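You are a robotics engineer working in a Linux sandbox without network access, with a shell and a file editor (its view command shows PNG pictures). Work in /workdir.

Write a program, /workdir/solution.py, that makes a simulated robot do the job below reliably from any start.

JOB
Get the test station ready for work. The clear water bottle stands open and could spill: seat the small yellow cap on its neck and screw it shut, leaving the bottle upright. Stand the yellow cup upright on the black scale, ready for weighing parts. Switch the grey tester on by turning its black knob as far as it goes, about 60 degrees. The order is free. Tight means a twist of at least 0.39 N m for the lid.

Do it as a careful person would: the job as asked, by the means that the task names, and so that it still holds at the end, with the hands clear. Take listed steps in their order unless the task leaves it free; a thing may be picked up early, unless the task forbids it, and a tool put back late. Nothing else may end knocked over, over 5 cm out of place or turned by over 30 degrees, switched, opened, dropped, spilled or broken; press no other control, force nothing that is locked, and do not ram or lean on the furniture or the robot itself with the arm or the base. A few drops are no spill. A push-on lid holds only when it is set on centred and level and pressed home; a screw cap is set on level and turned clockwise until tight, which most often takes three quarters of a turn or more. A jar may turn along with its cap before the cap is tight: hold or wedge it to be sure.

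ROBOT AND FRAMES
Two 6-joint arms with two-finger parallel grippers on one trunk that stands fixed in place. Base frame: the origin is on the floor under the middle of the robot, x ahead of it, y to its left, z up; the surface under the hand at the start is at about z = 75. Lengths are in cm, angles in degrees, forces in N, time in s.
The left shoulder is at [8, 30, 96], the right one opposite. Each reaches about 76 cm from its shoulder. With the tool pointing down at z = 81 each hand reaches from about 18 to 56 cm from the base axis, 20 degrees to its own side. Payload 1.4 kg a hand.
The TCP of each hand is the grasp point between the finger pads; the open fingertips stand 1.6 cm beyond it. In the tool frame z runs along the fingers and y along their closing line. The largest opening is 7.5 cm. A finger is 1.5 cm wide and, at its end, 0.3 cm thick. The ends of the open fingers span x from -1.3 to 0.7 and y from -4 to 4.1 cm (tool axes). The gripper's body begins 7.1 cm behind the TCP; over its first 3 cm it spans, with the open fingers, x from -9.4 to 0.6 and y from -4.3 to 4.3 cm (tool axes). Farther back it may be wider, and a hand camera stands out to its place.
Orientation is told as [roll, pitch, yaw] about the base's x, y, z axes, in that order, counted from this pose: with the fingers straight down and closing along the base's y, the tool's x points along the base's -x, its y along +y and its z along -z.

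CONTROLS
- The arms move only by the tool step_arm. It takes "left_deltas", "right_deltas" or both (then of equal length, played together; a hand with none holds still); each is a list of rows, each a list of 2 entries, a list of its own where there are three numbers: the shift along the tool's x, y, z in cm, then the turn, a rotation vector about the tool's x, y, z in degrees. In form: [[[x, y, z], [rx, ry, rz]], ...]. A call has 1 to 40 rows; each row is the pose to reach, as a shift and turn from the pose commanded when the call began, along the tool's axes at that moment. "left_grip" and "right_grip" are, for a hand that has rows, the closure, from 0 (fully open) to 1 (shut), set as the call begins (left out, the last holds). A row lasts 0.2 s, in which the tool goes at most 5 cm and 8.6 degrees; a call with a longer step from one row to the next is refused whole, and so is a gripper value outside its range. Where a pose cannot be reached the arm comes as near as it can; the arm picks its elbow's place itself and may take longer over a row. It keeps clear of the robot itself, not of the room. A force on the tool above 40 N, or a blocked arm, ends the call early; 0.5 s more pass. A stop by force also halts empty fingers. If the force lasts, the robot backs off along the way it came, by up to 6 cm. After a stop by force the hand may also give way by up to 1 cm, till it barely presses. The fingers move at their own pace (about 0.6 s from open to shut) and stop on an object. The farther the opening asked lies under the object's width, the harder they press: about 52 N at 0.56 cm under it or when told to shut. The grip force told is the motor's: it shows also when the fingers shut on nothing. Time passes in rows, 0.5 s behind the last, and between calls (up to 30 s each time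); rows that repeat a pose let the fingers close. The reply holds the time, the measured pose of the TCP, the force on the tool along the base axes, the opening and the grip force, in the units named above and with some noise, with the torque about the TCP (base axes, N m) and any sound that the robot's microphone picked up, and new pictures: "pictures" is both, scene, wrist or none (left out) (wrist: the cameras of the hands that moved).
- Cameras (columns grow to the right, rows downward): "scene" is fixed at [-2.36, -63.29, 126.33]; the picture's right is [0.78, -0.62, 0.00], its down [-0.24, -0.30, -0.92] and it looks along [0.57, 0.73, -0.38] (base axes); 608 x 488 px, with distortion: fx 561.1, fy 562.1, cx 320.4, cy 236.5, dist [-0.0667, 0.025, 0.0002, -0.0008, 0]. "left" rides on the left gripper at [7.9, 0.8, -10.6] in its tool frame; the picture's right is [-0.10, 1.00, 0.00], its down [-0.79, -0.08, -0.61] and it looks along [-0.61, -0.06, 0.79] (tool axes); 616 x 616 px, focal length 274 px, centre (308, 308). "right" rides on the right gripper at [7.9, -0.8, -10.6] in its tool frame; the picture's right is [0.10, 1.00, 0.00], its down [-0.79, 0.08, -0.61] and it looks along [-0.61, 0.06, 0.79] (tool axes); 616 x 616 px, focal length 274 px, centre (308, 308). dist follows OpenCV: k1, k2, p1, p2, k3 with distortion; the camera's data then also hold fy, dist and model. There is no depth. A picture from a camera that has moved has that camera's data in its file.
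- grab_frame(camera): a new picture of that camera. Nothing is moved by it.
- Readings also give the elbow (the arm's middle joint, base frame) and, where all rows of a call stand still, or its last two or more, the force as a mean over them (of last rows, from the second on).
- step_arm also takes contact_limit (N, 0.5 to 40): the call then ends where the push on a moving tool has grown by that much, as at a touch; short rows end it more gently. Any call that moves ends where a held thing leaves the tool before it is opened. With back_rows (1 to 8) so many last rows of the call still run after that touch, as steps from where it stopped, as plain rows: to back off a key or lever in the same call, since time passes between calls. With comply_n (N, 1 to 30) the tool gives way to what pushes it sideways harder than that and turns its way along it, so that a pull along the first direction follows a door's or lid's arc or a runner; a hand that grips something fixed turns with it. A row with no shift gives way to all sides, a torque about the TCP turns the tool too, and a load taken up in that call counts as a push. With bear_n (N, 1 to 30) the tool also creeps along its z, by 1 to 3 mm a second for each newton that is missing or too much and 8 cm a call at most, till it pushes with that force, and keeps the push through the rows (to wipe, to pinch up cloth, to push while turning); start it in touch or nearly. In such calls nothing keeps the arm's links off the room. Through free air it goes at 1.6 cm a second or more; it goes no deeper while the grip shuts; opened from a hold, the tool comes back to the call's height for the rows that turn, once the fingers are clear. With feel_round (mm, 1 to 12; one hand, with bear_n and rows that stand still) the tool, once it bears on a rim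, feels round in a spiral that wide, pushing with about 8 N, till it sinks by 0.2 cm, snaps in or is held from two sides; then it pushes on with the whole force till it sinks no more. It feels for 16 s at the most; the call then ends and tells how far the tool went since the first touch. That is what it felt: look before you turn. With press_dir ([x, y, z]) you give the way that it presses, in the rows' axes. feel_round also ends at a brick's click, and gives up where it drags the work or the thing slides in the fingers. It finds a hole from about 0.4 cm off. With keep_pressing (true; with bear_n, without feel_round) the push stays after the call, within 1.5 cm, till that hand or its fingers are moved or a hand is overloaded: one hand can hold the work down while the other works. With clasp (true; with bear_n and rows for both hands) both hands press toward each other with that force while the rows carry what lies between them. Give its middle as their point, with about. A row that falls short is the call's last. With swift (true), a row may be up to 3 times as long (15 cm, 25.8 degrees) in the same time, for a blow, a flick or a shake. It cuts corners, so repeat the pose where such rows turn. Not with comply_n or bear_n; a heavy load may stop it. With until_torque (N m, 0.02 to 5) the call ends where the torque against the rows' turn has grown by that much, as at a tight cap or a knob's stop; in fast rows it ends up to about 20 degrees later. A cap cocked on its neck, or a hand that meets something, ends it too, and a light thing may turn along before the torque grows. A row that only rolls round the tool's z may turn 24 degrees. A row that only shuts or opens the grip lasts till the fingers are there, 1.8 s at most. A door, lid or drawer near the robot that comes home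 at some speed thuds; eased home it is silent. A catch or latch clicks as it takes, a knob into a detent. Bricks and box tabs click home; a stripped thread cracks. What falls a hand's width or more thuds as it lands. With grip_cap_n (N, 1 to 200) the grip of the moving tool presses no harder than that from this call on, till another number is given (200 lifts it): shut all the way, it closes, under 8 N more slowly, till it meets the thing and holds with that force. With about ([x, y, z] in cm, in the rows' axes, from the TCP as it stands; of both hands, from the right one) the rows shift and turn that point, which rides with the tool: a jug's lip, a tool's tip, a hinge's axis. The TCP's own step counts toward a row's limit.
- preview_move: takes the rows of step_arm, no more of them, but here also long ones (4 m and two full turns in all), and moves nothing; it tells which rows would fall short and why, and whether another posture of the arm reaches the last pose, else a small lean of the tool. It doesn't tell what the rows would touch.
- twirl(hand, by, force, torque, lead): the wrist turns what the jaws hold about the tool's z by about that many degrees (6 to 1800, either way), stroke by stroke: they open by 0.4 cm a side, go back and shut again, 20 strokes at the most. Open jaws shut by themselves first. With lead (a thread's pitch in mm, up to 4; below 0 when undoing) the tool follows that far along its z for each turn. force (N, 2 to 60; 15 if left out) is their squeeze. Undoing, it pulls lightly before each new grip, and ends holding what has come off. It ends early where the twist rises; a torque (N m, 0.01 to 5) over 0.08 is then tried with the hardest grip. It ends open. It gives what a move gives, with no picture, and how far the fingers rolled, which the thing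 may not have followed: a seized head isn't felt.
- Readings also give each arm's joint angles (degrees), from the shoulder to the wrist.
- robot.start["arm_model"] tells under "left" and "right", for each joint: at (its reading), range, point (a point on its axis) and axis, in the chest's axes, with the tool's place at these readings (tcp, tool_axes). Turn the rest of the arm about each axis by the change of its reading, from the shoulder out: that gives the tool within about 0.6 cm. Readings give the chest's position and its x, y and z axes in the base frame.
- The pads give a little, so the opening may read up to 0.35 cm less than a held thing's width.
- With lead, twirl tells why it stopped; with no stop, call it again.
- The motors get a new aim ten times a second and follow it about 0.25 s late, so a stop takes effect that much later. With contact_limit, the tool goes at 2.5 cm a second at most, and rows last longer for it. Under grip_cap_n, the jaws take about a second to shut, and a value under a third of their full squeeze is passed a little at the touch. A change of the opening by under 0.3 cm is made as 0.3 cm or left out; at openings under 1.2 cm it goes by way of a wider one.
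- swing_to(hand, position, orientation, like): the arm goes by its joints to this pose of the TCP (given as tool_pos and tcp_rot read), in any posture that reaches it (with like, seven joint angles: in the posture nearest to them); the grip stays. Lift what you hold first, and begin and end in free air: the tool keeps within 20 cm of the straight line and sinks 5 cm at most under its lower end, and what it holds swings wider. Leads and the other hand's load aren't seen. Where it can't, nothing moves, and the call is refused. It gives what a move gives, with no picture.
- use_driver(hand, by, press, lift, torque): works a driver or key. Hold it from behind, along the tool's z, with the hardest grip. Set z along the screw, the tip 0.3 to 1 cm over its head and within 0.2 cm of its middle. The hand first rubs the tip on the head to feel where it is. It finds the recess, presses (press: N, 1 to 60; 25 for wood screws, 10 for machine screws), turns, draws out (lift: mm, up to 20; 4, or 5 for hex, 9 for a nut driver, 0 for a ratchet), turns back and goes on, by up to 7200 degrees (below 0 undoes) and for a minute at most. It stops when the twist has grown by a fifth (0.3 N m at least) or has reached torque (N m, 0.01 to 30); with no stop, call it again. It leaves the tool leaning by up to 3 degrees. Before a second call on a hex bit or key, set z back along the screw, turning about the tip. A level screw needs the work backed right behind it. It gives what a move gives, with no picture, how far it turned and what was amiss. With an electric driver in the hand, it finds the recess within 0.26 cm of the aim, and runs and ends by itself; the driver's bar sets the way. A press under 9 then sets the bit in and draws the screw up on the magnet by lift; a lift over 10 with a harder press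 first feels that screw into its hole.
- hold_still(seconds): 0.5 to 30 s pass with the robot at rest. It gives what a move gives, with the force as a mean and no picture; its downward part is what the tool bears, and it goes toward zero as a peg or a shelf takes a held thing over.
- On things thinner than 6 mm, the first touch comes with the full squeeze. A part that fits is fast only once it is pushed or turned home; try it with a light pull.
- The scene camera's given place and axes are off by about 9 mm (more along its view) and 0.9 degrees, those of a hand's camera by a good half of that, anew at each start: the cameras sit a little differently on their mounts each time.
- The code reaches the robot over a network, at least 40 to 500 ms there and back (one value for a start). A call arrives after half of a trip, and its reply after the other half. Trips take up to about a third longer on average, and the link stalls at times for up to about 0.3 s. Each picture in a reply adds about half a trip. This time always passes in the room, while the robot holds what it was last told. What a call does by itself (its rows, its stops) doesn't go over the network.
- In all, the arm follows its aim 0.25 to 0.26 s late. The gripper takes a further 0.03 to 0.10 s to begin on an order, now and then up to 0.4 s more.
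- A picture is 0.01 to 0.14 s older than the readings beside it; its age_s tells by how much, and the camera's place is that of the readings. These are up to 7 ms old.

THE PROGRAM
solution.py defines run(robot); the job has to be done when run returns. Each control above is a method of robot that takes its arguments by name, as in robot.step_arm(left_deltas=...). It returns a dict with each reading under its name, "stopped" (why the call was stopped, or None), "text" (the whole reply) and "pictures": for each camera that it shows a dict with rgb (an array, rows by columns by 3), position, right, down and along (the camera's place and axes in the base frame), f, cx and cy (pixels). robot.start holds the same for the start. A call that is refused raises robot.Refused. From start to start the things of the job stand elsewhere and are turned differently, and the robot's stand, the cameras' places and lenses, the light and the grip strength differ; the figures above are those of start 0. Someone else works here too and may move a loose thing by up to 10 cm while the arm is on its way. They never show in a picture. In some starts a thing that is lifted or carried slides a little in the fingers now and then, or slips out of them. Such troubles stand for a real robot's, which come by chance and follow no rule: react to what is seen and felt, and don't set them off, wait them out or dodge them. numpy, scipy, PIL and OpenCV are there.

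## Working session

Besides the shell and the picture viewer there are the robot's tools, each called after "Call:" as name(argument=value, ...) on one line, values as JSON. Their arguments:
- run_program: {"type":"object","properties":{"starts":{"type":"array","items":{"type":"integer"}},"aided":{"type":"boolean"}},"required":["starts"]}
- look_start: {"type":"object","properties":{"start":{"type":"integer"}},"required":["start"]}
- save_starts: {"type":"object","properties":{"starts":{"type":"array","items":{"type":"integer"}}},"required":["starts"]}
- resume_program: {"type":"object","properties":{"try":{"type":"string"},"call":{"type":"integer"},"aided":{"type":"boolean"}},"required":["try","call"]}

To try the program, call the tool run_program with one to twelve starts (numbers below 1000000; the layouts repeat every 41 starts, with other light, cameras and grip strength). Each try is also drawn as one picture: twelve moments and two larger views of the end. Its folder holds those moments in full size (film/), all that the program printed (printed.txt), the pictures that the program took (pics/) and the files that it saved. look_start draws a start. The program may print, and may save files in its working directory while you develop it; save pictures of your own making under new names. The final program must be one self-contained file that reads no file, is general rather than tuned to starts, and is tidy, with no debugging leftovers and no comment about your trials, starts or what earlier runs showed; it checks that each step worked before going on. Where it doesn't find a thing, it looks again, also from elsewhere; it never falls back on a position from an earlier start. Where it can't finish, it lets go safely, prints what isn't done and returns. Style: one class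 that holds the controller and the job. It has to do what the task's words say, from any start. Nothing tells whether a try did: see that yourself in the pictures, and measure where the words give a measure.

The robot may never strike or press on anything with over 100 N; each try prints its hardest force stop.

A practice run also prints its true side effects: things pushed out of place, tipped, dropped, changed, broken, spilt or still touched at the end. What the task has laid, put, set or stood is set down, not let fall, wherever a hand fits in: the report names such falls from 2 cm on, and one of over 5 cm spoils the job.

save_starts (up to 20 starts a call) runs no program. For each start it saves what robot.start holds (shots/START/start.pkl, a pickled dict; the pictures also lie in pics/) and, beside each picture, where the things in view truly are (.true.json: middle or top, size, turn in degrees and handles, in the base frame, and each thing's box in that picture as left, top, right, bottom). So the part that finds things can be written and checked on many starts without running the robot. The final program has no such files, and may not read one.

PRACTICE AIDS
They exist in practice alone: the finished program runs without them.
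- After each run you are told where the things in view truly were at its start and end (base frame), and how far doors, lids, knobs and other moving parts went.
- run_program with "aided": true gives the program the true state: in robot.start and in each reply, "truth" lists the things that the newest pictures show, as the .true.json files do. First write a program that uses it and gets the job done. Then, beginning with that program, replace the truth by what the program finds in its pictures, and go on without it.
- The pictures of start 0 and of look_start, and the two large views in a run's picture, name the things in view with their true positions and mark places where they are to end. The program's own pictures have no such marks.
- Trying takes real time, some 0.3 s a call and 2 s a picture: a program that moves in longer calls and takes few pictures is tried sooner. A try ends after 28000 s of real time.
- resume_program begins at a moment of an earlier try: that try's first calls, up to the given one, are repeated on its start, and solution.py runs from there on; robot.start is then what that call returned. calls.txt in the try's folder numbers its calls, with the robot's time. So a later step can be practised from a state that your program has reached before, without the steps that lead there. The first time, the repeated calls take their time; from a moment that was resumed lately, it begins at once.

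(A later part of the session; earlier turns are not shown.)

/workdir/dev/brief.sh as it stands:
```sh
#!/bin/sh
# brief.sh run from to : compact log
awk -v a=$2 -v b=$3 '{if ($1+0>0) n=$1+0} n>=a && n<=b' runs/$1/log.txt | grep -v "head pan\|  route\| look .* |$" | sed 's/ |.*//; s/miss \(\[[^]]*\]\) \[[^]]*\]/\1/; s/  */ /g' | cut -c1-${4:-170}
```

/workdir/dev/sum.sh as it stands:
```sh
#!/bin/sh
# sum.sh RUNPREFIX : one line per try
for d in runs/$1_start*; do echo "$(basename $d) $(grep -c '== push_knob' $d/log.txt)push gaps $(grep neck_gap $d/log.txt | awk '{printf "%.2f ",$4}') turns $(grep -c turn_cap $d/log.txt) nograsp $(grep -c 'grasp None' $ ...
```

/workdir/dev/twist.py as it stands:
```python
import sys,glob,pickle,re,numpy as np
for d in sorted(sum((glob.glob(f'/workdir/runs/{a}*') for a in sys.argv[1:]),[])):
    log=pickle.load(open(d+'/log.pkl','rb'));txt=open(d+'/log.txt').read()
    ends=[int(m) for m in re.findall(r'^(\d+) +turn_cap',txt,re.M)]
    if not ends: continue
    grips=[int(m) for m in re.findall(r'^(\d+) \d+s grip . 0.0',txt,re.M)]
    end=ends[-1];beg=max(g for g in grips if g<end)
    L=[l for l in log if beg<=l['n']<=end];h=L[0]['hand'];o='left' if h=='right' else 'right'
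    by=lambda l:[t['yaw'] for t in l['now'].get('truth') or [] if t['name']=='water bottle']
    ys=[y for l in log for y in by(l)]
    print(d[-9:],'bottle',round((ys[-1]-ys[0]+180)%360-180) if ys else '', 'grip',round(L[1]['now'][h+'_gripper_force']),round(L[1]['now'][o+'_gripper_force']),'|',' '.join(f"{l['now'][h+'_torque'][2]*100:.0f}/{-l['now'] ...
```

Call:
run_program(starts=[4120,4121,4122,4123,4124,4125,4126,4127,4128,4130,4131,4132], aided=true)

```text
start 4120: the program ran to its end; ended at 433 s after 159 calls; force stops 0; side effects: none; picture: runs/040_start4120/film.png
truly, at the start (base frame, cm): plastic cup middle [40.0, 1.6, 80.0], turned 11.0 degrees; bench scale pan top [62.8, -23.2, 76.8], turned -135.0 degrees; tester power knob middle [74.2, -6.6, 79.0], turned to 0.0 degrees (shut 0.0, open 60.0); water bottle middle [52.6, 6.9, 85.6], turned 41.0 degrees; batch card middle [33.9, -32.5, 75.1], turned -131.0 degrees; rubber stamp middle [43.8, -39.6, 78.9], turned -125.0 degrees; test switch lever middle [42.5, -21.2, 75.3], turned to -0.0 degrees (shut 0.0, open 16.0); marker pen middle [49.5, -32.5, 75.9], turned -50.0 degrees; test switch middle [43.5, -20.2, 75.3], turned -135.0 degrees; bench scale tare button middle [51.5, -19.7, 76.9], slid to -0.0 (shut 0.0, open 0.2); sponge middle [38.2, -49.5, 76.6]; ink pad middle [25.3, -42.6, 75.8], turned -135.0 degrees; bench scale middle [61.5, -21.9, 75.9], turned -135.0 degrees; switch wire middle [54.2, -10.7, 75.1]; switch wire middle [52.9, -9.4, 75.1]; lid middle [62.9, 20.5, 75.6], turned -135.0 degrees
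truly, at the end (base frame, cm): plastic cup middle [63.8, -23.1, 81.8], turned -40.0 degrees; bench scale pan top [62.8, -23.2, 76.8], turned -135.0 degrees; tester power knob middle [74.2, -6.6, 79.0], turned to 60.0 degrees (shut 0.0, open 60.0); water bottle middle [52.8, 7.0, 85.6], turned 41.0 degrees; ink pad middle [25.3, -42.6, 75.8], turned -135.0 degrees; batch card middle [33.9, -32.5, 75.1], turned -131.0 degrees; rubber stamp middle [43.8, -39.6, 78.9], turned -125.0 degrees; sponge middle [38.2, -49.5, 76.6]; pliers middle [24.0, -54.0, 75.8], turned -40.0 degrees; marker pen middle [49.5, -32.5, 75.9], turned -50.0 degrees; test switch lever middle [42.5, -21.2, 75.3], turned to -0.0 degrees (shut 0.0, open 16.0); test switch middle [43.5, -20.2, 75.3], turned -135.0 degrees; lid middle [52.8, 7.0, 96.0], turned -3.0 degrees; bench scale tare button middle [51.5, -19.7, 76.9], slid to -0.0 (shut 0.0, open 0.2); parts bin middle [49.1, -66.1, 81.2], turned -135.0 degrees; parts bin middle [61.9, -53.4, 81.2], turned -135.0 degrees
truly, parts that move: tester power knob turns from 0 (shut) to 60 (open) degrees: 0 at the start, 0 to 60 on the way, 60 at the end; test switch lever turns from 0 (shut) to 16 (open) degrees: -0 at the start, -0 to -0 on the way, -0 at the end; bench scale tare button slides from 0 (shut) to 2 (open) mm: -0 at the start, -0 to -0 on the way, -0 at the end; tenth switch lever turns from 0 (shut) to 16 (open) degrees: -0 at the start, -0 to -0 on the way, -0 at the end
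The test station is ready.

start 4121: the program ran to its end; ended at 359 s after 165 calls; force stops 0; side effects: none; picture: runs/040_start4121/film.png
truly, at the start (base frame, cm): plastic cup middle [35.0, -14.8, 80.0], turned -62.0 degrees; bench scale pan top [62.8, -23.2, 76.8], turned -135.0 degrees; tester power knob middle [74.2, -6.6, 79.0], turned to 0.0 degrees (shut 0.0, open 60.0); water bottle middle [52.6, 18.4, 85.6], turned 88.0 degrees; batch card middle [33.9, -32.5, 75.1], turned -131.0 degrees; rubber stamp middle [43.8, -39.6, 78.9], turned -125.0 degrees; test switch lever middle [42.5, -21.2, 75.3], turned to -0.0 degrees (shut 0.0, open 16.0); marker pen middle [49.5, -32.5, 75.9], turned -50.0 degrees; test switch middle [43.5, -20.2, 75.3], turned -135.0 degrees; bench scale tare button middle [51.5, -19.7, 76.9], slid to -0.0 (shut 0.0, open 0.2); sponge middle [38.2, -49.5, 76.6]; ink pad middle [25.3, -42.6, 75.8], turned -135.0 degrees; bench scale middle [61.5, -21.9, 75.9], turned -135.0 degrees; switch wire middle [54.2, -10.7, 75.1]; lid middle [62.9, 20.5, 75.6], turned -135.0 degrees; switch wire middle [52.9, -9.4, 75.1]
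truly, at the end (base frame, cm): plastic cup middle [63.5, -23.2, 81.8], turned -136.0 degrees; bench scale pan top [62.8, -23.2, 76.8], turned -135.0 degrees; tester power knob middle [74.2, -6.6, 79.0], turned to 60.0 degrees (shut 0.0, open 60.0); water bottle middle [52.7, 18.2, 85.6], turned 87.0 degrees; ink pad middle [25.3, -42.6, 75.8], turned -135.0 degrees; batch card middle [33.9, -32.5, 75.1], turned -131.0 degrees; rubber stamp middle [43.8, -39.6, 78.9], turned -125.0 degrees; sponge middle [38.2, -49.5, 76.6]; lid middle [52.7, 18.2, 96.0], turned 10.0 degrees; pliers middle [24.0, -54.0, 75.8], turned -40.0 degrees; marker pen middle [49.5, -32.5, 75.9], turned -50.0 degrees; test switch lever middle [42.5, -21.2, 75.3], turned to -0.0 degrees (shut 0.0, open 16.0); test switch middle [43.5, -20.2, 75.3], turned -135.0 degrees; bench scale tare button middle [51.5, -19.7, 76.9], slid to -0.0 (shut 0.0, open 0.2); parts bin middle [49.1, -66.1, 81.2], turned -135.0 degrees; parts bin middle [61.9, -53.4, 81.2], turned -135.0 degrees
truly, parts that move: tester power knob turns from 0 (shut) to 60 (open) degrees: 0 at the start, 0 to 60 on the way, 60 at the end; test switch lever turns from 0 (shut) to 16 (open) degrees: -0 at the start, -0 to -0 on the way, -0 at the end; bench scale tare button slides from 0 (shut) to 2 (open) mm: -0 at the start, -0 to -0 on the way, -0 at the end; first switch lever turns from 0 (shut) to 16 (open) degrees: -0 at the start, -0 to -0 on the way, -0 at the end; tenth switch lever turns from 0 (shut) to 16 (open) degrees: -0 at the start, -0 to -0 on the way, -0 at the end
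Trouble: the cup has been moved.
The test station is ready.

start 4122: the program ran to its end; ended at 344 s after 150 calls; force stops 0; side effects: none; picture: runs/040_start4122/film.png
truly, at the start (base frame, cm): plastic cup middle [48.1, -13.0, 80.0], turned 150.0 degrees; bench scale pan top [62.8, -30.3, 76.8], turned -135.0 degrees; tester power knob middle [74.2, -13.7, 79.0], turned to 0.0 degrees (shut 0.0, open 60.0); water bottle middle [48.1, 3.8, 85.6], turned -11.0 degrees; test switch lever middle [42.5, -28.2, 75.3], turned to -0.0 degrees (shut 0.0, open 16.0); test switch middle [43.5, -27.3, 75.3], turned -135.0 degrees; bench scale tare button middle [51.5, -26.8, 76.9], slid to -0.0 (shut 0.0, open 0.2); batch card middle [33.9, -39.6, 75.1], turned -131.0 degrees; marker pen middle [49.5, -39.6, 75.9], turned -50.0 degrees; rubber stamp middle [43.8, -46.7, 78.9], turned -125.0 degrees; switch wire middle [52.9, -16.5, 75.1]; switch wire middle [54.2, -17.8, 75.1]; bench scale middle [61.5, -29.0, 75.9], turned -135.0 degrees; ink pad middle [25.3, -49.6, 75.8], turned -135.0 degrees; sponge middle [38.2, -56.6, 76.6]; lid middle [62.9, 13.4, 75.6], turned -135.0 degrees
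truly, at the end (base frame, cm): plastic cup middle [63.6, -30.2, 81.8], turned 130.0 degrees; bench scale pan top [62.8, -30.3, 76.8], turned -135.0 degrees; tester power knob middle [74.2, -13.7, 79.0], turned to 59.6 degrees (shut 0.0, open 60.0); water bottle middle [48.2, 4.0, 85.6], turned -10.0 degrees; batch card middle [33.9, -39.6, 75.1], turned -131.0 degrees; ink pad middle [25.3, -49.6, 75.8], turned -135.0 degrees; rubber stamp middle [43.8, -46.7, 78.9], turned -125.0 degrees; test switch lever middle [42.5, -28.2, 75.3], turned to -0.0 degrees (shut 0.0, open 16.0); test switch middle [43.5, -27.3, 75.3], turned -135.0 degrees; sponge middle [38.2, -56.6, 76.6]; marker pen middle [49.5, -39.6, 75.9], turned -50.0 degrees; bench scale tare button middle [51.5, -26.8, 76.9], slid to -0.0 (shut 0.0, open 0.2); pliers middle [24.0, -61.1, 75.8], turned -40.0 degrees; lid middle [48.2, 4.0, 96.0], turned 17.0 degrees; switch wire middle [52.9, -16.5, 75.1]; switch wire middle [54.2, -17.8, 75.1]
truly, parts that move: tester power knob turns from 0 (shut) to 60 (open) degrees: 0 at the start, 0 to 59.6 on the way, 59.6 at the end; test switch lever turns from 0 (shut) to 16 (open) degrees: -0 at the start, -0 to -0 on the way, -0 at the end; bench scale tare button slides from 0 (shut) to 2 (open) mm: -0 at the start, -0 to -0 on the way, -0 at the end; first switch lever turns from 0 (shut) to 16 (open) degrees: -0 at the start, -0 to -0 on the way, -0 at the end
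The test station is ready.

start 4123: the program ran to its end; ended at 354 s after 150 calls; force stops 0; side effects: none; picture: runs/040_start4123/film.png
truly, at the start (base frame, cm): plastic cup middle [30.2, -16.9, 80.0], turned -149.0 degrees; bench scale pan top [62.8, -23.2, 76.8], turned -135.0 degrees; tester power knob middle [74.2, -6.6, 79.0], turned to 0.0 degrees (shut 0.0, open 60.0); water bottle middle [56.5, 9.7, 85.6], turned -37.0 degrees; batch card middle [33.9, -32.5, 75.1], turned -131.0 degrees; rubber stamp middle [43.8, -39.6, 78.9], turned -125.0 degrees; test switch lever middle [42.5, -21.2, 75.3], turned to -0.0 degrees (shut 0.0, open 16.0); marker pen middle [49.5, -32.5, 75.9], turned -50.0 degrees; test switch middle [43.5, -20.2, 75.3], turned -135.0 degrees; sponge middle [38.2, -49.5, 76.6]; ink pad middle [25.3, -42.6, 75.8], turned -135.0 degrees; bench scale middle [61.5, -21.9, 75.9], turned -135.0 degrees; switch wire middle [54.2, -10.7, 75.1]; switch wire middle [52.9, -9.4, 75.1]; lid middle [62.9, 20.5, 75.6], turned -135.0 degrees; parts bin middle [61.9, -53.4, 81.2], turned -135.0 degrees
truly, at the end (base frame, cm): plastic cup middle [64.0, -23.1, 81.8], turned -179.0 degrees; bench scale pan top [62.8, -23.2, 76.8], turned -135.0 degrees; tester power knob middle [74.2, -6.6, 79.0], turned to 60.0 degrees (shut 0.0, open 60.0); water bottle middle [56.5, 9.5, 85.6], turned -39.0 degrees; ink pad middle [25.3, -42.6, 75.8], turned -135.0 degrees; batch card middle [33.9, -32.5, 75.1], turned -131.0 degrees; rubber stamp middle [43.8, -39.6, 78.9], turned -125.0 degrees; sponge middle [38.2, -49.5, 76.6]; pliers middle [24.0, -54.0, 75.8], turned -40.0 degrees; marker pen middle [49.5, -32.5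, 75.9], turned -50.0 degrees; test switch lever middle [42.5, -21.2, 75.3], turned to -0.0 degrees (shut 0.0, open 16.0); test switch middle [43.5, -20.2, 75.3], turned -135.0 degrees; bench scale tare button middle [51.5, -19.7, 76.9], slid to -0.0 (shut 0.0, open 0.2); lid middle [56.5, 9.5, 96.0], turned 31.0 degrees; parts bin middle [49.1, -66.1, 81.2], turned -135.0 degrees; parts bin middle [61.9, -53.4, 81.2], turned -135.0 degrees
truly, parts that move: tester power knob turns from 0 (shut) to 60 (open) degrees: 0 at the start, 0 to 60 on the way, 60 at the end; test switch lever turns from 0 (shut) to 16 (open) degrees: -0 at the start, -0 to -0 on the way, -0 at the end; bench scale tare button slides from 0 (shut) to 2 (open) mm: -0 at the start, -0 to -0 on the way, -0 at the end
The test station is ready.

start 4124: the program ran to its end; ended at 340 s after 152 calls; force stops 0; side effects: none; picture: runs/040_start4124/film.png
truly, at the start (base frame, cm): plastic cup middle [22.4, -29.4, 80.0], turned -69.0 degrees; bench scale pan top [28.0, -65.8, 76.8], turned -180.0 degrees; tester power knob middle [47.8, -62.1, 79.0], turned to 0.0 degrees (shut 0.0, open 60.0); water bottle middle [41.4, -29.0, 85.6], turned 26.0 degrees; lid middle [59.0, -35.0, 75.6], turned -180.0 degrees; front wire end of the test switch middle [44.8, -48.1, 75.1], turned 5.0 degrees; plug block middle [63.8, -51.7, 75.7], turned 179.0 degrees; switch wire middle [30.8, -49.1, 75.1]; switch wire middle [77.3, -33.6, 75.1]; plug block middle [64.3, -55.3, 75.4], turned -176.0 degrees; black wire middle [71.1, -52.4, 75.3]; red wire middle [71.4, -54.1, 75.3]; tenth switch lever middle [81.9, -36.1, 75.3], turned to -0.0 degrees (shut 0.0, open 16.0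); plug block middle [63.8, -59.4, 75.4], turned 179.0 degrees; micro switch middle [83.5, -30.0, 75.3], turned -180.0 degrees; micro switch middle [83.2, -36.1, 75.4], turned 179.0 degrees
truly, at the end (base frame, cm): plastic cup middle [28.3, -66.4, 81.8], turned -173.0 degrees; bench scale pan top [28.0, -65.8, 76.8], turned -180.0 degrees; tester power knob middle [47.8, -62.1, 79.0], turned to 60.0 degrees (shut 0.0, open 60.0); water bottle middle [40.5, -28.5, 85.6], turned 6.0 degrees; lid middle [40.5, -28.5, 96.0], turned -103.0 degrees; switch wire middle [30.8, -49.1, 75.1]; switch wire middle [30.8, -50.9, 75.1]; bench scale tare button middle [22.5, -55.4, 76.9], slid to -0.0 (shut 0.0, open 0.2); test switch middle [16.5, -50.0, 75.3], turned -180.0 degrees; bench scale middle [28.0, -64.0, 75.9], turned -180.0 degrees; marker pen middle [12.0, -63.0, 75.9], turned -95.0 degrees; batch card middle [1.0, -52.0, 75.1], turned -176.0 degrees
truly, parts that move: tester power knob turns from 0 (shut) to 60 (open) degrees: 0 at the start, 0 to 60 on the way, 60 at the end; tenth switch lever turns from 0 (shut) to 16 (open) degrees: -0 at the start, -0 to -0 on the way, -0 at the end; bench scale tare button slides from 0 (shut) to 2 (open) mm: -0 at the start, -0 to -0 on the way, -0 at the end; top bench pedestal drawer slides from 0 (shut) to 455 (open) mm: 0 at the start, 0 to 0 on the way, 0 at the end; first switch lever turns from 0 (shut) to 16 (open) degrees: -0 at the start, -0 to -0 on the way, -0 at the end
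The test station is ready.

start 4125: the program ran to its end; ended at 369 s after 149 calls; force stops 0; side effects: none; picture: runs/040_start4125/film.png
truly, at the start (base frame, cm): plastic cup middle [41.7, -12.2, 80.0], turned -65.0 degrees; bench scale pan top [62.8, -30.3, 76.8], turned -135.0 degrees; tester power knob middle [74.2, -13.7, 79.0], turned to 0.0 degrees (shut 0.0, open 60.0); water bottle middle [52.0, 7.4, 85.6], turned -146.0 degrees; test switch lever middle [42.5, -28.2, 75.3], turned to -0.0 degrees (shut 0.0, open 16.0); test switch middle [43.5, -27.3, 75.3], turned -135.0 degrees; bench scale tare button middle [51.5, -26.8, 76.9], slid to -0.0 (shut 0.0, open 0.2); batch card middle [33.9, -39.6, 75.1], turned -131.0 degrees; marker pen middle [49.5, -39.6, 75.9], turned -50.0 degrees; rubber stamp middle [43.8, -46.7, 78.9], turned -125.0 degrees; switch wire middle [52.9, -16.5, 75.1]; switch wire middle [54.2, -17.8, 75.1]; bench scale middle [61.5, -29.0, 75.9], turned -135.0 degrees; ink pad middle [25.3, -49.6, 75.8], turned -135.0 degrees; sponge middle [38.2, -56.6, 76.6]; lid middle [62.9, 13.4, 75.6], turned -135.0 degrees
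truly, at the end (base frame, cm): plastic cup middle [63.5, -30.3, 81.8], turned -100.0 degrees; bench scale pan top [62.8, -30.3, 76.8], turned -135.0 degrees; tester power knob middle [74.2, -13.7, 79.0], turned to 60.0 degrees (shut 0.0, open 60.0); water bottle middle [51.9, 7.0, 85.6], turned -147.0 degrees; batch card middle [33.9, -39.6, 75.1], turned -131.0 degrees; ink pad middle [25.3, -49.6, 75.8], turned -135.0 degrees; rubber stamp middle [43.8, -46.7, 78.9], turned -125.0 degrees; test switch lever middle [42.5, -28.2, 75.3], turned to -0.0 degrees (shut 0.0, open 16.0); test switch middle [43.5, -27.3, 75.3], turned -135.0 degrees; sponge middle [38.2, -56.6, 76.6]; marker pen middle [49.5, -39.6, 75.9], turned -50.0 degrees; bench scale tare button middle [51.5, -26.8, 76.9], slid to -0.0 (shut 0.0, open 0.2); pliers middle [24.0, -61.1, 75.8], turned -40.0 degrees; lid middle [51.9, 7.0, 96.0], turned 6.0 degrees; switch wire middle [52.9, -16.5, 75.1]; switch wire middle [54.2, -17.8, 75.1]
truly, parts that move: tester power knob turns from 0 (shut) to 60 (open) degrees: 0 at the start, 0 to 60 on the way, 60 at the end; test switch lever turns from 0 (shut) to 16 (open) degrees: -0 at the start, -0 to -0 on the way, -0 at the end; bench scale tare button slides from 0 (shut) to 2 (open) mm: -0 at the start, -0 to -0 on the way, -0 at the end; first switch lever turns from 0 (shut) to 16 (open) degrees: -0 at the start, -0 to -0 on the way, -0 at the end; top bench pedestal drawer slides from 0 (shut) to 455 (open) mm: 0 at the start, 0 to 0 on the way, 0 at the end
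The test station is ready.

start 4126: the program ran to its end; ended at 358 s after 155 calls; force stops 0; side effects: none; picture: runs/040_start4126/film.png
truly, at the start (base frame, cm): plastic cup middle [39.6, -16.0, 80.0], turned 170.0 degrees; bench scale pan top [66.3, -26.7, 76.8], turned -135.0 degrees; tester power knob middle [77.7, -10.1, 79.0], turned to 0.0 degrees (shut 0.0, open 60.0); water bottle middle [58.5, 23.3, 85.6], turned 79.0 degrees; batch card middle [37.5, -36.1, 75.1], turned -131.0 degrees; test switch lever middle [46.0, -24.7, 75.3], turned to -0.0 degrees (shut 0.0, open 16.0); test switch middle [47.0, -23.7, 75.3], turned -135.0 degrees; rubber stamp middle [47.4, -43.1, 78.9], turned -125.0 degrees; marker pen middle [53.0, -36.1, 75.9], turned -50.0 degrees; bench scale tare button middle [55.1, -23.3, 76.9], slid to -0.0 (shut 0.0, open 0.2); ink pad middle [28.8, -46.1, 75.8], turned -135.0 degrees; sponge middle [41.7, -53.0, 76.6]; switch wire middle [56.4, -12.9, 75.1]; switch wire middle [57.8, -14.2, 75.1]; bench scale middle [65.1, -25.5, 75.9], turned -135.0 degrees; lid middle [66.5, 17.0, 75.6], turned -135.0 degrees
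truly, at the end (base frame, cm): plastic cup middle [66.9, -26.5, 81.8], turned 158.0 degrees; bench scale pan top [66.3, -26.7, 76.8], turned -135.0 degrees; tester power knob middle [77.7, -10.1, 79.0], turned to 60.0 degrees (shut 0.0, open 60.0); water bottle middle [58.5, 23.0, 85.6], turned 79.0 degrees; ink pad middle [28.8, -46.1, 75.8], turned -135.0 degrees; batch card middle [37.5, -36.1, 75.1], turned -131.0 degrees; rubber stamp middle [47.4, -43.1, 78.9], turned -125.0 degrees; sponge middle [41.7, -53.0, 76.6]; lid middle [58.5, 23.0, 96.0], turned -87.0 degrees; pliers middle [27.5, -57.6, 75.8], turned -40.0 degrees; test switch lever middle [46.0, -24.7, 75.3], turned to -0.0 degrees (shut 0.0, open 16.0); test switch middle [47.0, -23.7, 75.3], turned -135.0 degrees; marker pen middle [53.0, -36.1, 75.9], turned -50.0 degrees; bench scale tare button middle [55.1, -23.3, 76.9], slid to -0.0 (shut 0.0, open 0.2)
truly, parts that move: tester power knob turns from 0 (shut) to 60 (open) degrees: 0 at the start, 0 to 60 on the way, 60 at the end; test switch lever turns from 0 (shut) to 16 (open) degrees: -0 at the start, -0 to -0 on the way, -0 at the end; bench scale tare button slides from 0 (shut) to 2 (open) mm: -0 at the start, -0 to -0 on the way, -0 at the end; top bench pedestal drawer slides from 0 (shut) to 455 (open) mm: 0 at the start, 0 to 0 on the way, 0 at the end; tenth switch lever turns from 0 (shut) to 16 (open) degrees: -0 at the start, -0 to -0 on the way, -0 at the end; first switch lever turns from 0 (shut) to 16 (open) degrees: -0 at the start, -0 to -0 on the way, -0 at the end
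The test station is ready.

start 4127: the program ran to its end; ended at 389 s after 187 calls; force stops 0; side effects: none; picture: runs/040_start4127/film.png
truly, at the start (base frame, cm): plastic cup middle [38.7, -4.6, 80.0], turned -100.0 degrees; bench scale pan top [62.8, -23.2, 76.8], turned -135.0 degrees; tester power knob middle [74.2, -6.6, 79.0], turned to 0.0 degrees (shut 0.0, open 60.0); water bottle middle [55.9, 13.2, 85.6], turned -176.0 degrees; rubber stamp middle [43.8, -39.6, 78.9], turned -125.0 degrees; batch card middle [33.9, -32.5, 75.1], turned -131.0 degrees; marker pen middle [49.5, -32.5, 75.9], turned -50.0 degrees; test switch lever middle [42.5, -21.2, 75.3], turned to -0.0 degrees (shut 0.0, open 16.0); test switch middle [43.5, -20.2, 75.3], turned -135.0 degrees; bench scale tare button middle [51.5, -19.7, 76.9], slid to -0.0 (shut 0.0, open 0.2); sponge middle [38.2, -49.5, 76.6]; ink pad middle [25.3, -42.6, 75.8], turned -135.0 degrees; bench scale middle [61.5, -21.9, 75.9], turned -135.0 degrees; switch wire middle [54.2, -10.7, 75.1]; switch wire middle [52.9, -9.4, 75.1]; lid middle [62.9, 20.5, 75.6], turned -135.0 degrees
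truly, at the end (base frame, cm): plastic cup middle [63.4, -23.0, 81.8], turned -126.0 degrees; bench scale pan top [62.8, -23.2, 76.8], turned -135.0 degrees; tester power knob middle [74.2, -6.6, 79.0], turned to 60.0 degrees (shut 0.0, open 60.0); water bottle middle [56.1, 13.2, 85.6], turned 174.0 degrees; ink pad middle [25.3, -42.6, 75.8], turned -135.0 degrees; batch card middle [33.9, -32.5, 75.1], turned -131.0 degrees; rubber stamp middle [43.8, -39.6, 78.9], turned -125.0 degrees; sponge middle [38.2, -49.5, 76.6]; pliers middle [24.0, -54.0, 75.8], turned -40.0 degrees; marker pen middle [49.5, -32.5, 75.9], turned -50.0 degrees; test switch lever middle [42.5, -21.2, 75.3], turned to -0.0 degrees (shut 0.0, open 16.0); test switch middle [43.5, -20.2, 75.3], turned -135.0 degrees; lid middle [56.1, 13.2, 96.0], turned 8.0 degrees; bench scale tare button middle [51.5, -19.7, 76.9], slid to -0.0 (shut 0.0, open 0.2); parts bin middle [49.1, -66.1, 81.2], turned -135.0 degrees; parts bin middle [61.9, -53.4, 81.2], turned -135.0 degrees
truly, parts that move: tester power knob turns from 0 (shut) to 60 (open) degrees: 0 at the start, 0 to 60 on the way, 60 at the end; test switch lever turns from 0 (shut) to 16 (open) degrees: -0 at the start, -0 to -0 on the way, -0 at the end; bench scale tare button slides from 0 (shut) to 2 (open) mm: -0 at the start, -0 to -0 on the way, -0 at the end; tenth switch lever turns from 0 (shut) to 16 (open) degrees: -0 at the start, -0 to -0 on the way, -0 at the end
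Trouble: the cup has been moved.
The test station is ready.

start 4128: the program ran to its end; ended at 370 s after 172 calls; force stops 0; side effects: none; picture: runs/040_start4128/film.png
truly, at the start (base frame, cm): plastic cup middle [33.6, -3.2, 80.0], turned -34.0 degrees; bench scale pan top [62.8, -23.2, 76.8], turned -135.0 degrees; tester power knob middle [74.2, -6.6, 79.0], turned to 0.0 degrees (shut 0.0, open 60.0); water bottle middle [53.1, 2.8, 85.6], turned 2.0 degrees; batch card middle [33.9, -32.5, 75.1], turned -131.0 degrees; rubber stamp middle [43.8, -39.6, 78.9], turned -125.0 degrees; test switch lever middle [42.5, -21.2, 75.3], turned to -0.0 degrees (shut 0.0, open 16.0); marker pen middle [49.5, -32.5, 75.9], turned -50.0 degrees; test switch middle [43.5, -20.2, 75.3], turned -135.0 degrees; bench scale tare button middle [51.5, -19.7, 76.9], slid to -0.0 (shut 0.0, open 0.2); sponge middle [38.2, -49.5, 76.6]; ink pad middle [25.3, -42.6, 75.8], turned -135.0 degrees; bench scale middle [61.5, -21.9, 75.9], turned -135.0 degrees; switch wire middle [54.2, -10.7, 75.1]; switch wire middle [52.9, -9.4, 75.1]; lid middle [62.9, 20.5, 75.6], turned -135.0 degrees
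truly, at the end (base frame, cm): plastic cup middle [63.7, -23.1, 81.8], turned -75.0 degrees; bench scale pan top [62.8, -23.2, 76.8], turned -135.0 degrees; tester power knob middle [74.2, -6.6, 79.0], turned to 60.0 degrees (shut 0.0, open 60.0); water bottle middle [53.3, 2.9, 85.6], turned -5.0 degrees; ink pad middle [25.3, -42.6, 75.8], turned -135.0 degrees; batch card middle [33.9, -32.5, 75.1], turned -131.0 degrees; rubber stamp middle [43.8, -39.6, 78.9], turned -125.0 degrees; sponge middle [38.2, -49.5, 76.6]; pliers middle [24.0, -54.0, 75.8], turned -40.0 degrees; marker pen middle [49.5, -32.5, 75.9], turned -50.0 degrees; test switch lever middle [42.5, -21.2, 75.3], turned to -0.0 degrees (shut 0.0, open 16.0); test switch middle [43.5, -20.2, 75.3], turned -135.0 degrees; bench scale tare button middle [51.5, -19.7, 76.9], slid to -0.0 (shut 0.0, open 0.2); parts bin middle [49.1, -66.1, 81.2], turned -135.0 degrees; lid middle [53.3, 2.9, 96.0], turned -29.0 degrees; parts bin middle [61.9, -53.4, 81.2], turned -135.0 degrees
truly, parts that move: tester power knob turns from 0 (shut) to 60 (open) degrees: 0 at the start, 0 to 60 on the way, 60 at the end; test switch lever turns from 0 (shut) to 16 (open) degrees: -0 at the start, -0 to -0 on the way, -0 at the end; bench scale tare button slides from 0 (shut) to 2 (open) mm: -0 at the start, -0 to -0 on the way, -0 at the end; tenth switch lever turns from 0 (shut) to 16 (open) degrees: -0 at the start, -0 to -0 on the way, -0 at the end; first switch lever turns from 0 (shut) to 16 (open) degrees: -0 at the start, -0 to -0 on the way, -0 at the end
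Trouble: the left arm was stopped: stopped in row 7 (left hand): the held thing left the tool; the commanded pose is now the measured one.
Trouble: the cap has slipped out of the fingers.
The test station is ready.

start 4130: the program ran to its end; ended at 362 s after 157 calls; force stops 0; side effects: none; picture: runs/040_start4130/film.png
truly, at the start (base frame, cm): plastic cup middle [45.6, -6.0, 80.0], turned -57.0 degrees; bench scale pan top [62.8, -23.2, 76.8], turned -135.0 degrees; tester power knob middle [74.2, -6.6, 79.0], turned to 0.0 degrees (shut 0.0, open 60.0); water bottle middle [55.6, 16.2, 85.6], turned 55.0 degrees; batch card middle [33.9, -32.5, 75.1], turned -131.0 degrees; rubber stamp middle [43.8, -39.6, 78.9], turned -125.0 degrees; test switch lever middle [42.5, -21.2, 75.3], turned to -0.0 degrees (shut 0.0, open 16.0); marker pen middle [49.5, -32.5, 75.9], turned -50.0 degrees; test switch middle [43.5, -20.2, 75.3], turned -135.0 degrees; bench scale tare button middle [51.5, -19.7, 76.9], slid to -0.0 (shut 0.0, open 0.2); sponge middle [38.2, -49.5, 76.6]; ink pad middle [25.3, -42.6, 75.8], turned -135.0 degrees; bench scale middle [61.5, -21.9, 75.9], turned -135.0 degrees; switch wire middle [54.2, -10.7, 75.1]; switch wire middle [52.9, -9.4, 75.1]; lid middle [62.9, 20.5, 75.6], turned -135.0 degrees
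truly, at the end (base frame, cm): plastic cup middle [63.8, -23.0, 81.8], turned -86.0 degrees; bench scale pan top [62.8, -23.2, 76.8], turned -135.0 degrees; tester power knob middle [74.2, -6.6, 79.0], turned to 60.0 degrees (shut 0.0, open 60.0); water bottle middle [55.8, 16.2, 85.6], turned 53.0 degrees; ink pad middle [25.3, -42.6, 75.8], turned -135.0 degrees; batch card middle [33.9, -32.5, 75.1], turned -131.0 degrees; rubber stamp middle [43.8, -39.6, 78.9], turned -125.0 degrees; sponge middle [38.2, -49.5, 76.6]; pliers middle [24.0, -54.0, 75.8], turned -40.0 degrees; marker pen middle [49.5, -32.5, 75.9], turned -50.0 degrees; lid middle [55.8, 16.2, 96.0], turned 28.0 degrees; test switch lever middle [42.5, -21.2, 75.3], turned to -0.0 degrees (shut 0.0, open 16.0); test switch middle [43.5, -20.2, 75.3], turned -135.0 degrees; bench scale tare button middle [51.5, -19.7, 76.9], slid to -0.0 (shut 0.0, open 0.2); parts bin middle [49.1, -66.1, 81.2], turned -135.0 degrees; parts bin middle [61.9, -53.4, 81.2], turned -135.0 degrees
truly, parts that move: tester power knob turns from 0 (shut) to 60 (open) degrees: 0 at the start, 0 to 60 on the way, 60 at the end; test switch lever turns from 0 (shut) to 16 (open) degrees: -0 at the start, -0 to -0 on the way, -0 at the end; bench scale tare button slides from 0 (shut) to 2 (open) mm: -0 at the start, -0 to -0 on the way, -0 at the end; tenth switch lever turns from 0 (shut) to 16 (open) degrees: -0 at the start, -0 to -0 on the way, -0 at the end; first switch lever turns from 0 (shut) to 16 (open) degrees: -0 at the start, -0 to -0 on the way, -0 at the end
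The test station is ready.

start 4131: the program ran to its end; ended at 343 s after 148 calls; force stops 0; side effects: none; picture: runs/040_start4131/film.png
truly, at the start (base frame, cm): plastic cup middle [46.0, -4.6, 80.0], turned 180.0 degrees; bench scale pan top [62.8, -30.3, 76.8], turned -135.0 degrees; tester power knob middle [74.2, -13.7, 79.0], turned to 0.0 degrees (shut 0.0, open 60.0); water bottle middle [44.3, 10.9, 85.6], turned 126.0 degrees; test switch lever middle [42.5, -28.2, 75.3], turned to -0.0 degrees (shut 0.0, open 16.0); test switch middle [43.5, -27.3, 75.3], turned -135.0 degrees; bench scale tare button middle [51.5, -26.8, 76.9], slid to -0.0 (shut 0.0, open 0.2); batch card middle [33.9, -39.6, 75.1], turned -131.0 degrees; marker pen middle [49.5, -39.6, 75.9], turned -50.0 degrees; rubber stamp middle [43.8, -46.7, 78.9], turned -125.0 degrees; switch wire middle [52.9, -16.5, 75.1]; switch wire middle [54.2, -17.8, 75.1]; bench scale middle [61.5, -29.0, 75.9], turned -135.0 degrees; ink pad middle [25.3, -49.6, 75.8], turned -135.0 degrees; sponge middle [38.2, -56.6, 76.6]; lid middle [62.9, 13.4, 75.6], turned -135.0 degrees
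truly, at the end (base frame, cm): plastic cup middle [63.8, -30.3, 81.8], turned 155.0 degrees; bench scale pan top [62.8, -30.3, 76.8], turned -135.0 degrees; tester power knob middle [74.2, -13.7, 79.0], turned to 60.0 degrees (shut 0.0, open 60.0); water bottle middle [44.3, 11.4, 85.6], turned 113.0 degrees; batch card middle [33.9, -39.6, 75.1], turned -131.0 degrees; ink pad middle [25.3, -49.6, 75.8], turned -135.0 degrees; lid middle [44.3, 11.4, 96.0], turned 29.0 degrees; rubber stamp middle [43.8, -46.7, 78.9], turned -125.0 degrees; test switch lever middle [42.5, -28.2, 75.3], turned to -0.0 degrees (shut 0.0, open 16.0); test switch middle [43.5, -27.3, 75.3], turned -135.0 degrees; sponge middle [38.2, -56.6, 76.6]; marker pen middle [49.5, -39.6, 75.9], turned -50.0 degrees; pliers middle [24.0, -61.1, 75.8], turned -40.0 degrees; bench scale tare button middle [51.5, -26.8, 76.9], slid to -0.0 (shut 0.0, open 0.2); switch wire middle [52.9, -16.5, 75.1]; switch wire middle [54.2, -17.8, 75.1]
truly, parts that move: tester power knob turns from 0 (shut) to 60 (open) degrees: 0 at the start, 0 to 60 on the way, 60 at the end; test switch lever turns from 0 (shut) to 16 (open) degrees: -0 at the start, -0 to -0 on the way, -0 at the end; bench scale tare button slides from 0 (shut) to 2 (open) mm: -0 at the start, -0 to -0 on the way, -0 at the end; first switch lever turns from 0 (shut) to 16 (open) degrees: -0 at the start, -0 to -0 on the way, -0 at the end; tenth switch lever turns from 0 (shut) to 16 (open) degrees: -0 at the start, -0 to -0 on the way, -0 at the end
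The test station is ready.

start 4132: the program ran to its end; ended at 329 s after 154 calls; force stops 0; side effects: none; picture: runs/040_start4132/film.png
truly, at the start (base frame, cm): plastic cup middle [38.0, -6.3, 80.0], turned 107.0 degrees; bench scale pan top [62.8, -23.2, 76.8], turned -135.0 degrees; tester power knob middle [74.2, -6.6, 79.0], turned to 0.0 degrees (shut 0.0, open 60.0); water bottle middle [55.4, 27.0, 85.6], turned -105.0 degrees; batch card middle [33.9, -32.5, 75.1], turned -131.0 degrees; rubber stamp middle [43.8, -39.6, 78.9], turned -125.0 degrees; test switch lever middle [42.5, -21.2, 75.3], turned to -0.0 degrees (shut 0.0, open 16.0); marker pen middle [49.5, -32.5, 75.9], turned -50.0 degrees; test switch middle [43.5, -20.2, 75.3], turned -135.0 degrees; sponge middle [38.2, -49.5, 76.6]; ink pad middle [25.3, -42.6, 75.8], turned -135.0 degrees; bench scale middle [61.5, -21.9, 75.9], turned -135.0 degrees; switch wire middle [54.2, -10.7, 75.1]; switch wire middle [52.9, -9.4, 75.1]; lid middle [62.9, 20.5, 75.6], turned -135.0 degrees; parts bin middle [61.9, -53.4, 81.2], turned -135.0 degrees
truly, at the end (base frame, cm): plastic cup middle [63.5, -23.0, 81.8], turned 73.0 degrees; bench scale pan top [62.8, -23.2, 76.8], turned -135.0 degrees; tester power knob middle [74.2, -6.6, 79.0], turned to 60.0 degrees (shut 0.0, open 60.0); water bottle middle [55.5, 27.3, 85.6], turned -118.0 degrees; lid middle [55.5, 27.3, 96.0], turned -99.0 degrees; ink pad middle [25.3, -42.6, 75.8], turned -135.0 degrees; batch card middle [33.9, -32.5, 75.1], turned -131.0 degrees; rubber stamp middle [43.8, -39.6, 78.9], turned -125.0 degrees; sponge middle [38.2, -49.5, 76.6]; pliers middle [24.0, -54.0, 75.8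], turned -40.0 degrees; marker pen middle [49.5, -32.5, 75.9], turned -50.0 degrees; test switch lever middle [42.5, -21.2, 75.3], turned to -0.0 degrees (shut 0.0, open 16.0); test switch middle [43.5, -20.2, 75.3], turned -135.0 degrees; bench scale tare button middle [51.5, -19.7, 76.9], slid to -0.0 (shut 0.0, open 0.2); parts bin middle [49.1, -66.1, 81.2], turned -135.0 degrees; parts bin middle [61.9, -53.4, 81.2], turned -135.0 degrees
truly, parts that move: tester power knob turns from 0 (shut) to 60 (open) degrees: 0 at the start, 0 to 60 on the way, 60 at the end; test switch lever turns from 0 (shut) to 16 (open) degrees: -0 at the start, -0 to -0 on the way, -0 at the end; bench scale tare button slides from 0 (shut) to 2 (open) mm: -0 at the start, -0 to -0 on the way, -0 at the end; tenth switch lever turns from 0 (shut) to 16 (open) degrees: -0 at the start, -0 to -0 on the way, -0 at the end; first switch lever turns from 0 (shut) to 16 (open) degrees: -0 at the start, -0 to -0 on the way, -0 at the end
The test station is ready.
```

```bash
cd /workdir; dev/sum.sh 040; python3 dev/twist.py 040
```

```text
040_start4120 1push gaps 0.52 0.40 0.20  turns 4 nograsp 0 reach 0 veto 0  cpu 19 calls 159
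040_start4121 1push gaps 0.48 0.44 0.20  turns 4 nograsp 0 reach 0 veto 0 EVENT cup moved [35. -14.8 80. ] -> [27.3 -9.5 80. ] tilt 0 calls 44 46;!! take the cup has been moved; cpu 22 calls 165
040_start4122 1push gaps 0.48 0.48 0.24  turns 4 nograsp 1 reach 2 veto 0  cpu 20 calls 150
040_start4123 1push gaps 0.48 0.40 0.20  turns 4 nograsp 1 reach 0 veto 0  cpu 18 calls 150
040_start4124 1push gaps 0.48 0.44 0.24  turns 4 nograsp 0 reach 0 veto 0 EVENT cap moved [41.4 -29.  96. ] -> [40.7 -28.5 96. ] tilt 1 calls 134 141; cpu 20 calls 152
040_start4125 1push gaps 0.52 0.44 0.24  turns 4 nograsp 1 reach 0 veto 0  cpu 20 calls 149
040_start4126 1push gaps 0.56 0.44 0.24  turns 4 nograsp 0 reach 0 veto 0  cpu 18 calls 155
040_start4127 3push gaps 0.48 0.44 0.24  turns 4 nograsp 0 reach 0 veto 0 EVENT cup moved [38.7 -4.6 80. ] -> [44.1 -1.8 80. ] tilt 0 calls 67 71;!! take the cup has been moved; cpu 24 calls 187
040_start4128 1push gaps 0.48 0.40 0.20  turns 4 nograsp 0 reach 0 veto 0 !! drive the left arm was stopped: stopped in row 7 (left hand): the held thing left the tool; the commanded p;!! check_grasp the cap has slipped out of the fingers; cpu 23 calls 172
040_start4130 1push gaps 0.44 0.44 0.24  turns 4 nograsp 1 reach 0 veto 0  cpu 19 calls 157
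040_start4131 1push gaps 0.48 0.40 0.24  turns 4 nograsp 0 reach 0 veto 0  cpu 21 calls 148
040_start4132 1push gaps 0.48 0.44 0.20  turns 4 nograsp 0 reach 0 veto 0  cpu 18 calls 154
start4120 bottle 0 grip 48 39 | 103/76 98/77 28/39
start4121 bottle -1 grip 53 38 | 121/109 137/110 51/62
start4122 bottle 1 grip 47 38 | 87/72 78/63 22/40
start4123 bottle -2 grip 48 41 | 129/107 135/110 44/51
start4124 bottle -20 grip 54 34 | 4/5 79/62 7/15
start4125 bottle -1 grip 54 33 | 106/103 131/110 57/70
start4126 bottle 0 grip 51 39 | 136/119 129/117 61/69
start4127 bottle -10 grip 52 33 | 113/99 120/92 30/41
start4128 bottle -7 grip 52 34 | 98/78 92/77 30/49
start4130 bottle -2 grip 56 34 | 80/79 84/78 20/36
start4131 bottle -13 grip 51 33 | 5/1 75/51 104/85 13/26
start4132 bottle -13 grip 58 35 | 152/122 141/112 48/60
```

```bash
cd /workdir; export OMP_NUM_THREADS=1; n=$(grep -B3 '!!' runs/040_start4128/log.txt | grep -o '^[0-9]*' | head -1); dev/brief.sh 040_start4128 $((n-5)) $((n+16)) 170; echo; grep -v "go r\|look\|true cap" runs/040_start4124/log.txt | awk '/== tighten/{f=1} f' | sed 's/miss \(\[[^]]*\]\) \[[^]]*\]/\1/; s/  */ /g' | cut -c1-140 | head -60
```

```text
68 165s go l [62.6 20.7 79.7 -15.7 41.6 -0.4] [-0.03 -0.02 -0.06] F [-5 2 0] Tz 0.01 -0.06 gap 4.74 
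69 look l tester[0.31 -0.03] cap[0.3 0.05]
70 168s go l [62.6 20.7 76.7 -15.2 42.3 0.1] [-0.01 -0.03 -0.03] F [0 0 1] Tz 0.03 -0.03 gap 4.74 
71 169s grip l 0.0 -> 3.07 25.6
72 172s go l [62.7 20.7 80.9 -14.7 42.5 0.5] [0.01 0.01 -0.01] F [0 1 -2] Tz -0.09 -0.07 gap 3.07 
73 look l tester[0.32 -0.04]
 true cap [62.9, 20.4, 79.8] -135.0 0 
73 grasp cap sup [1.] [0.55] centre [0.27 0.01 1.26] was [0.27 0. 1.26] true [0.51 -0.19 1.06] turn [-1.2 0.6 -0.5]
 plan the bottle is not within reach 3.8 
 left 42.3 58.6 5.1 -59.9
75 regain 0.0s None 
 TEXT 75 ['heard: thud', 'stopped in row 7 (left hand): the held thing left the tool; the commanded pose is now the measured one']
!! drive the left arm was stopped: stopped in row 7 (left hand): the held thing left the tool; the commanded pose is now the measured one
76 look l tester[0.33 -0.04]
 true cap [63.7, 20.8, 75.6] -125.0 0 
!! check_grasp the cap has slipped out of the fingers
== close_bottle
== search cap
77 181s go l [52. 20. 104. 14.4 29.8 0.2] [0.01 -0.02 0. ] F [-6 2 -4] Tz -0.02 -0.03 gap 0.0 
78 look l tester[0.34 -0.04] cap[0.32 0.07]
== fetch_cap
 plan no arm can take the cap to the 5.1 
 left [-0.7 0. 1.8 0. 42. 0. ] -8.9
== take left cap [-0.65 0. 1.78 0. 42. 0. ] -8.938333287662305
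79 184s grip l 4.7 -> 4.7 0.1
80 187s go l [62.2 21. 83.5 -8.9 41.6 -0. ] [-0.19 -0.1 -0.28] F [-4 1 2] Tz 0.04 -0.02 gap 4.7 
81 look l tester[0.35 -0. ] cap[0.35 0.14]
82 190s go l [63.3 21. 79.6 -8.7 41.7 0.3] [-0.14 -0.07 -0.19] F [-5 1 1] Tz 0.05 -0.01 gap 4.7 
83 192s go l [63.7 21.1 79.8 -9. 42.5 0.2] [0.23 0.01 0.08] F [-1 0 -1] Tz 0.0 0.01 gap 4.7 
84 193s go l [63.5 21.1 79.8 -9.2 41.9 -0.2] [0.1 0.04 0.13] F [1 0 0] Tz 0.02 -0.01 gap 4.7 
85 look l tester[0.34 -0. ] cap[0.32 0.14]
86 196s go l [63.3 21. 76.8 -9.1 41.8 -0.4] [-0.12 -0.08 0.01] F [-2 1 3] Tz 0.0 0.01 gap 4.7 
87 197s grip l 0.0 -> 3.09 20.9
88 200s go l [63.5 21. 81. -8.5 42.4 0.2] [0.1 -0.02 0.03] F [0 0 -2] Tz 0.03 -0.02 gap 3.09 
89 look l tester[0.36 -0.02]
 true cap [63.8, 21.0, 79.8] -125.0 1 
89 grasp cap sup [1.] [0.57] centre [0.18 0. 1.35] was [0.18 0. 1.35] true [0.61 -0.03 1.11] turn [-1.8 0.6 0.2]
 plan the bottle is not within reach 3.8 
 left 41.8 70.7 5.1 -59.9

== tighten right 42.287303682666774 61.49135816802796 -3.5086418319720423
105 236s grip r 4.5 -> 4.46 0.1
 true bottle [41.5, -29.0, 85.7] 26.0 0 
 true bottle [41.5, -29.0, 85.7] 26.0 0 
110 243s grip r 2.6 -> 3.04 50.1
111 244s grip r 0.0 -> 3.04 50.0
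112 turn_cap 0.0s False 
113 252s grip r 4.5 -> 4.55 0.1
 true bottle [41.5, -29.0, 85.7] 26.0 0 
 true bottle [41.5, -29.0, 85.7] 26.0 0 
118 260s grip r 2.6 -> 3.04 55.1
119 261s grip r 0.0 -> 3.04 55.6
120 turn_cap 0.0s False 
121 269s grip r 4.5 -> 4.45 0.0
 true bottle [41.5, -29.0, 85.7] 26.0 0 
 true bottle [41.5, -29.0, 85.6] 26.0 0 
126 277s grip r 2.6 -> 3.04 54.6
127 278s grip r 0.0 -> 3.04 54.8
130 turn_cap 0.0s False 
131 289s grip r 4.5 -> 4.55 0.1
 true bottle [41.4, -29.0, 85.7] 23.0 0 
 true bottle [41.4, -29.0, 85.7] 23.0 0 
136 296s grip r 2.6 -> 3.06 56.0
137 297s grip r 0.0 -> 3.06 55.6
 TEXT 138 ['stopped in row 29 (right hand): the torque grew by the amount asked; the commanded pose is now the measured one']
140 turn_cap 0.0s True 
EVENT cap moved [41.4 -29. 96. ] -> [40.7 -28.5 96. ] tilt 1 calls 134 141
141 neck_gap 0.1s 0.24 
142 312s grip r 4.5 -> 4.54 0.1
== let_go left
144 315s grip l 7.5 -> 7.51 0.0
145 318s go l [37.2 -22.2 86.8 -65.3 86.3 -0.6] [0.03 -0.07 0.17] F [2 -3 -3] Tz 0.01 -0.02 gap 7.51 
== search cup
146 route 0.6s 1 
147 328s go l [33.3 38.4 103.7 10.1 24.8 -1.7] [3.33 0.37 -0.26] F [-4 -1 -5] Tz 0.06 0.02 gap 7.51 
147 route 0.6s 2 
== weigh_cup
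150 route 0.1s 1 
151 337s go l [33. 38.6 103.5 11.4 24. -1.5] [2.97 0.58 -0.48] F [4 1 4] Tz -0.03 0.03 gap 7.51 
151 route 0.0s 1 
cpu 20 calls 152
```

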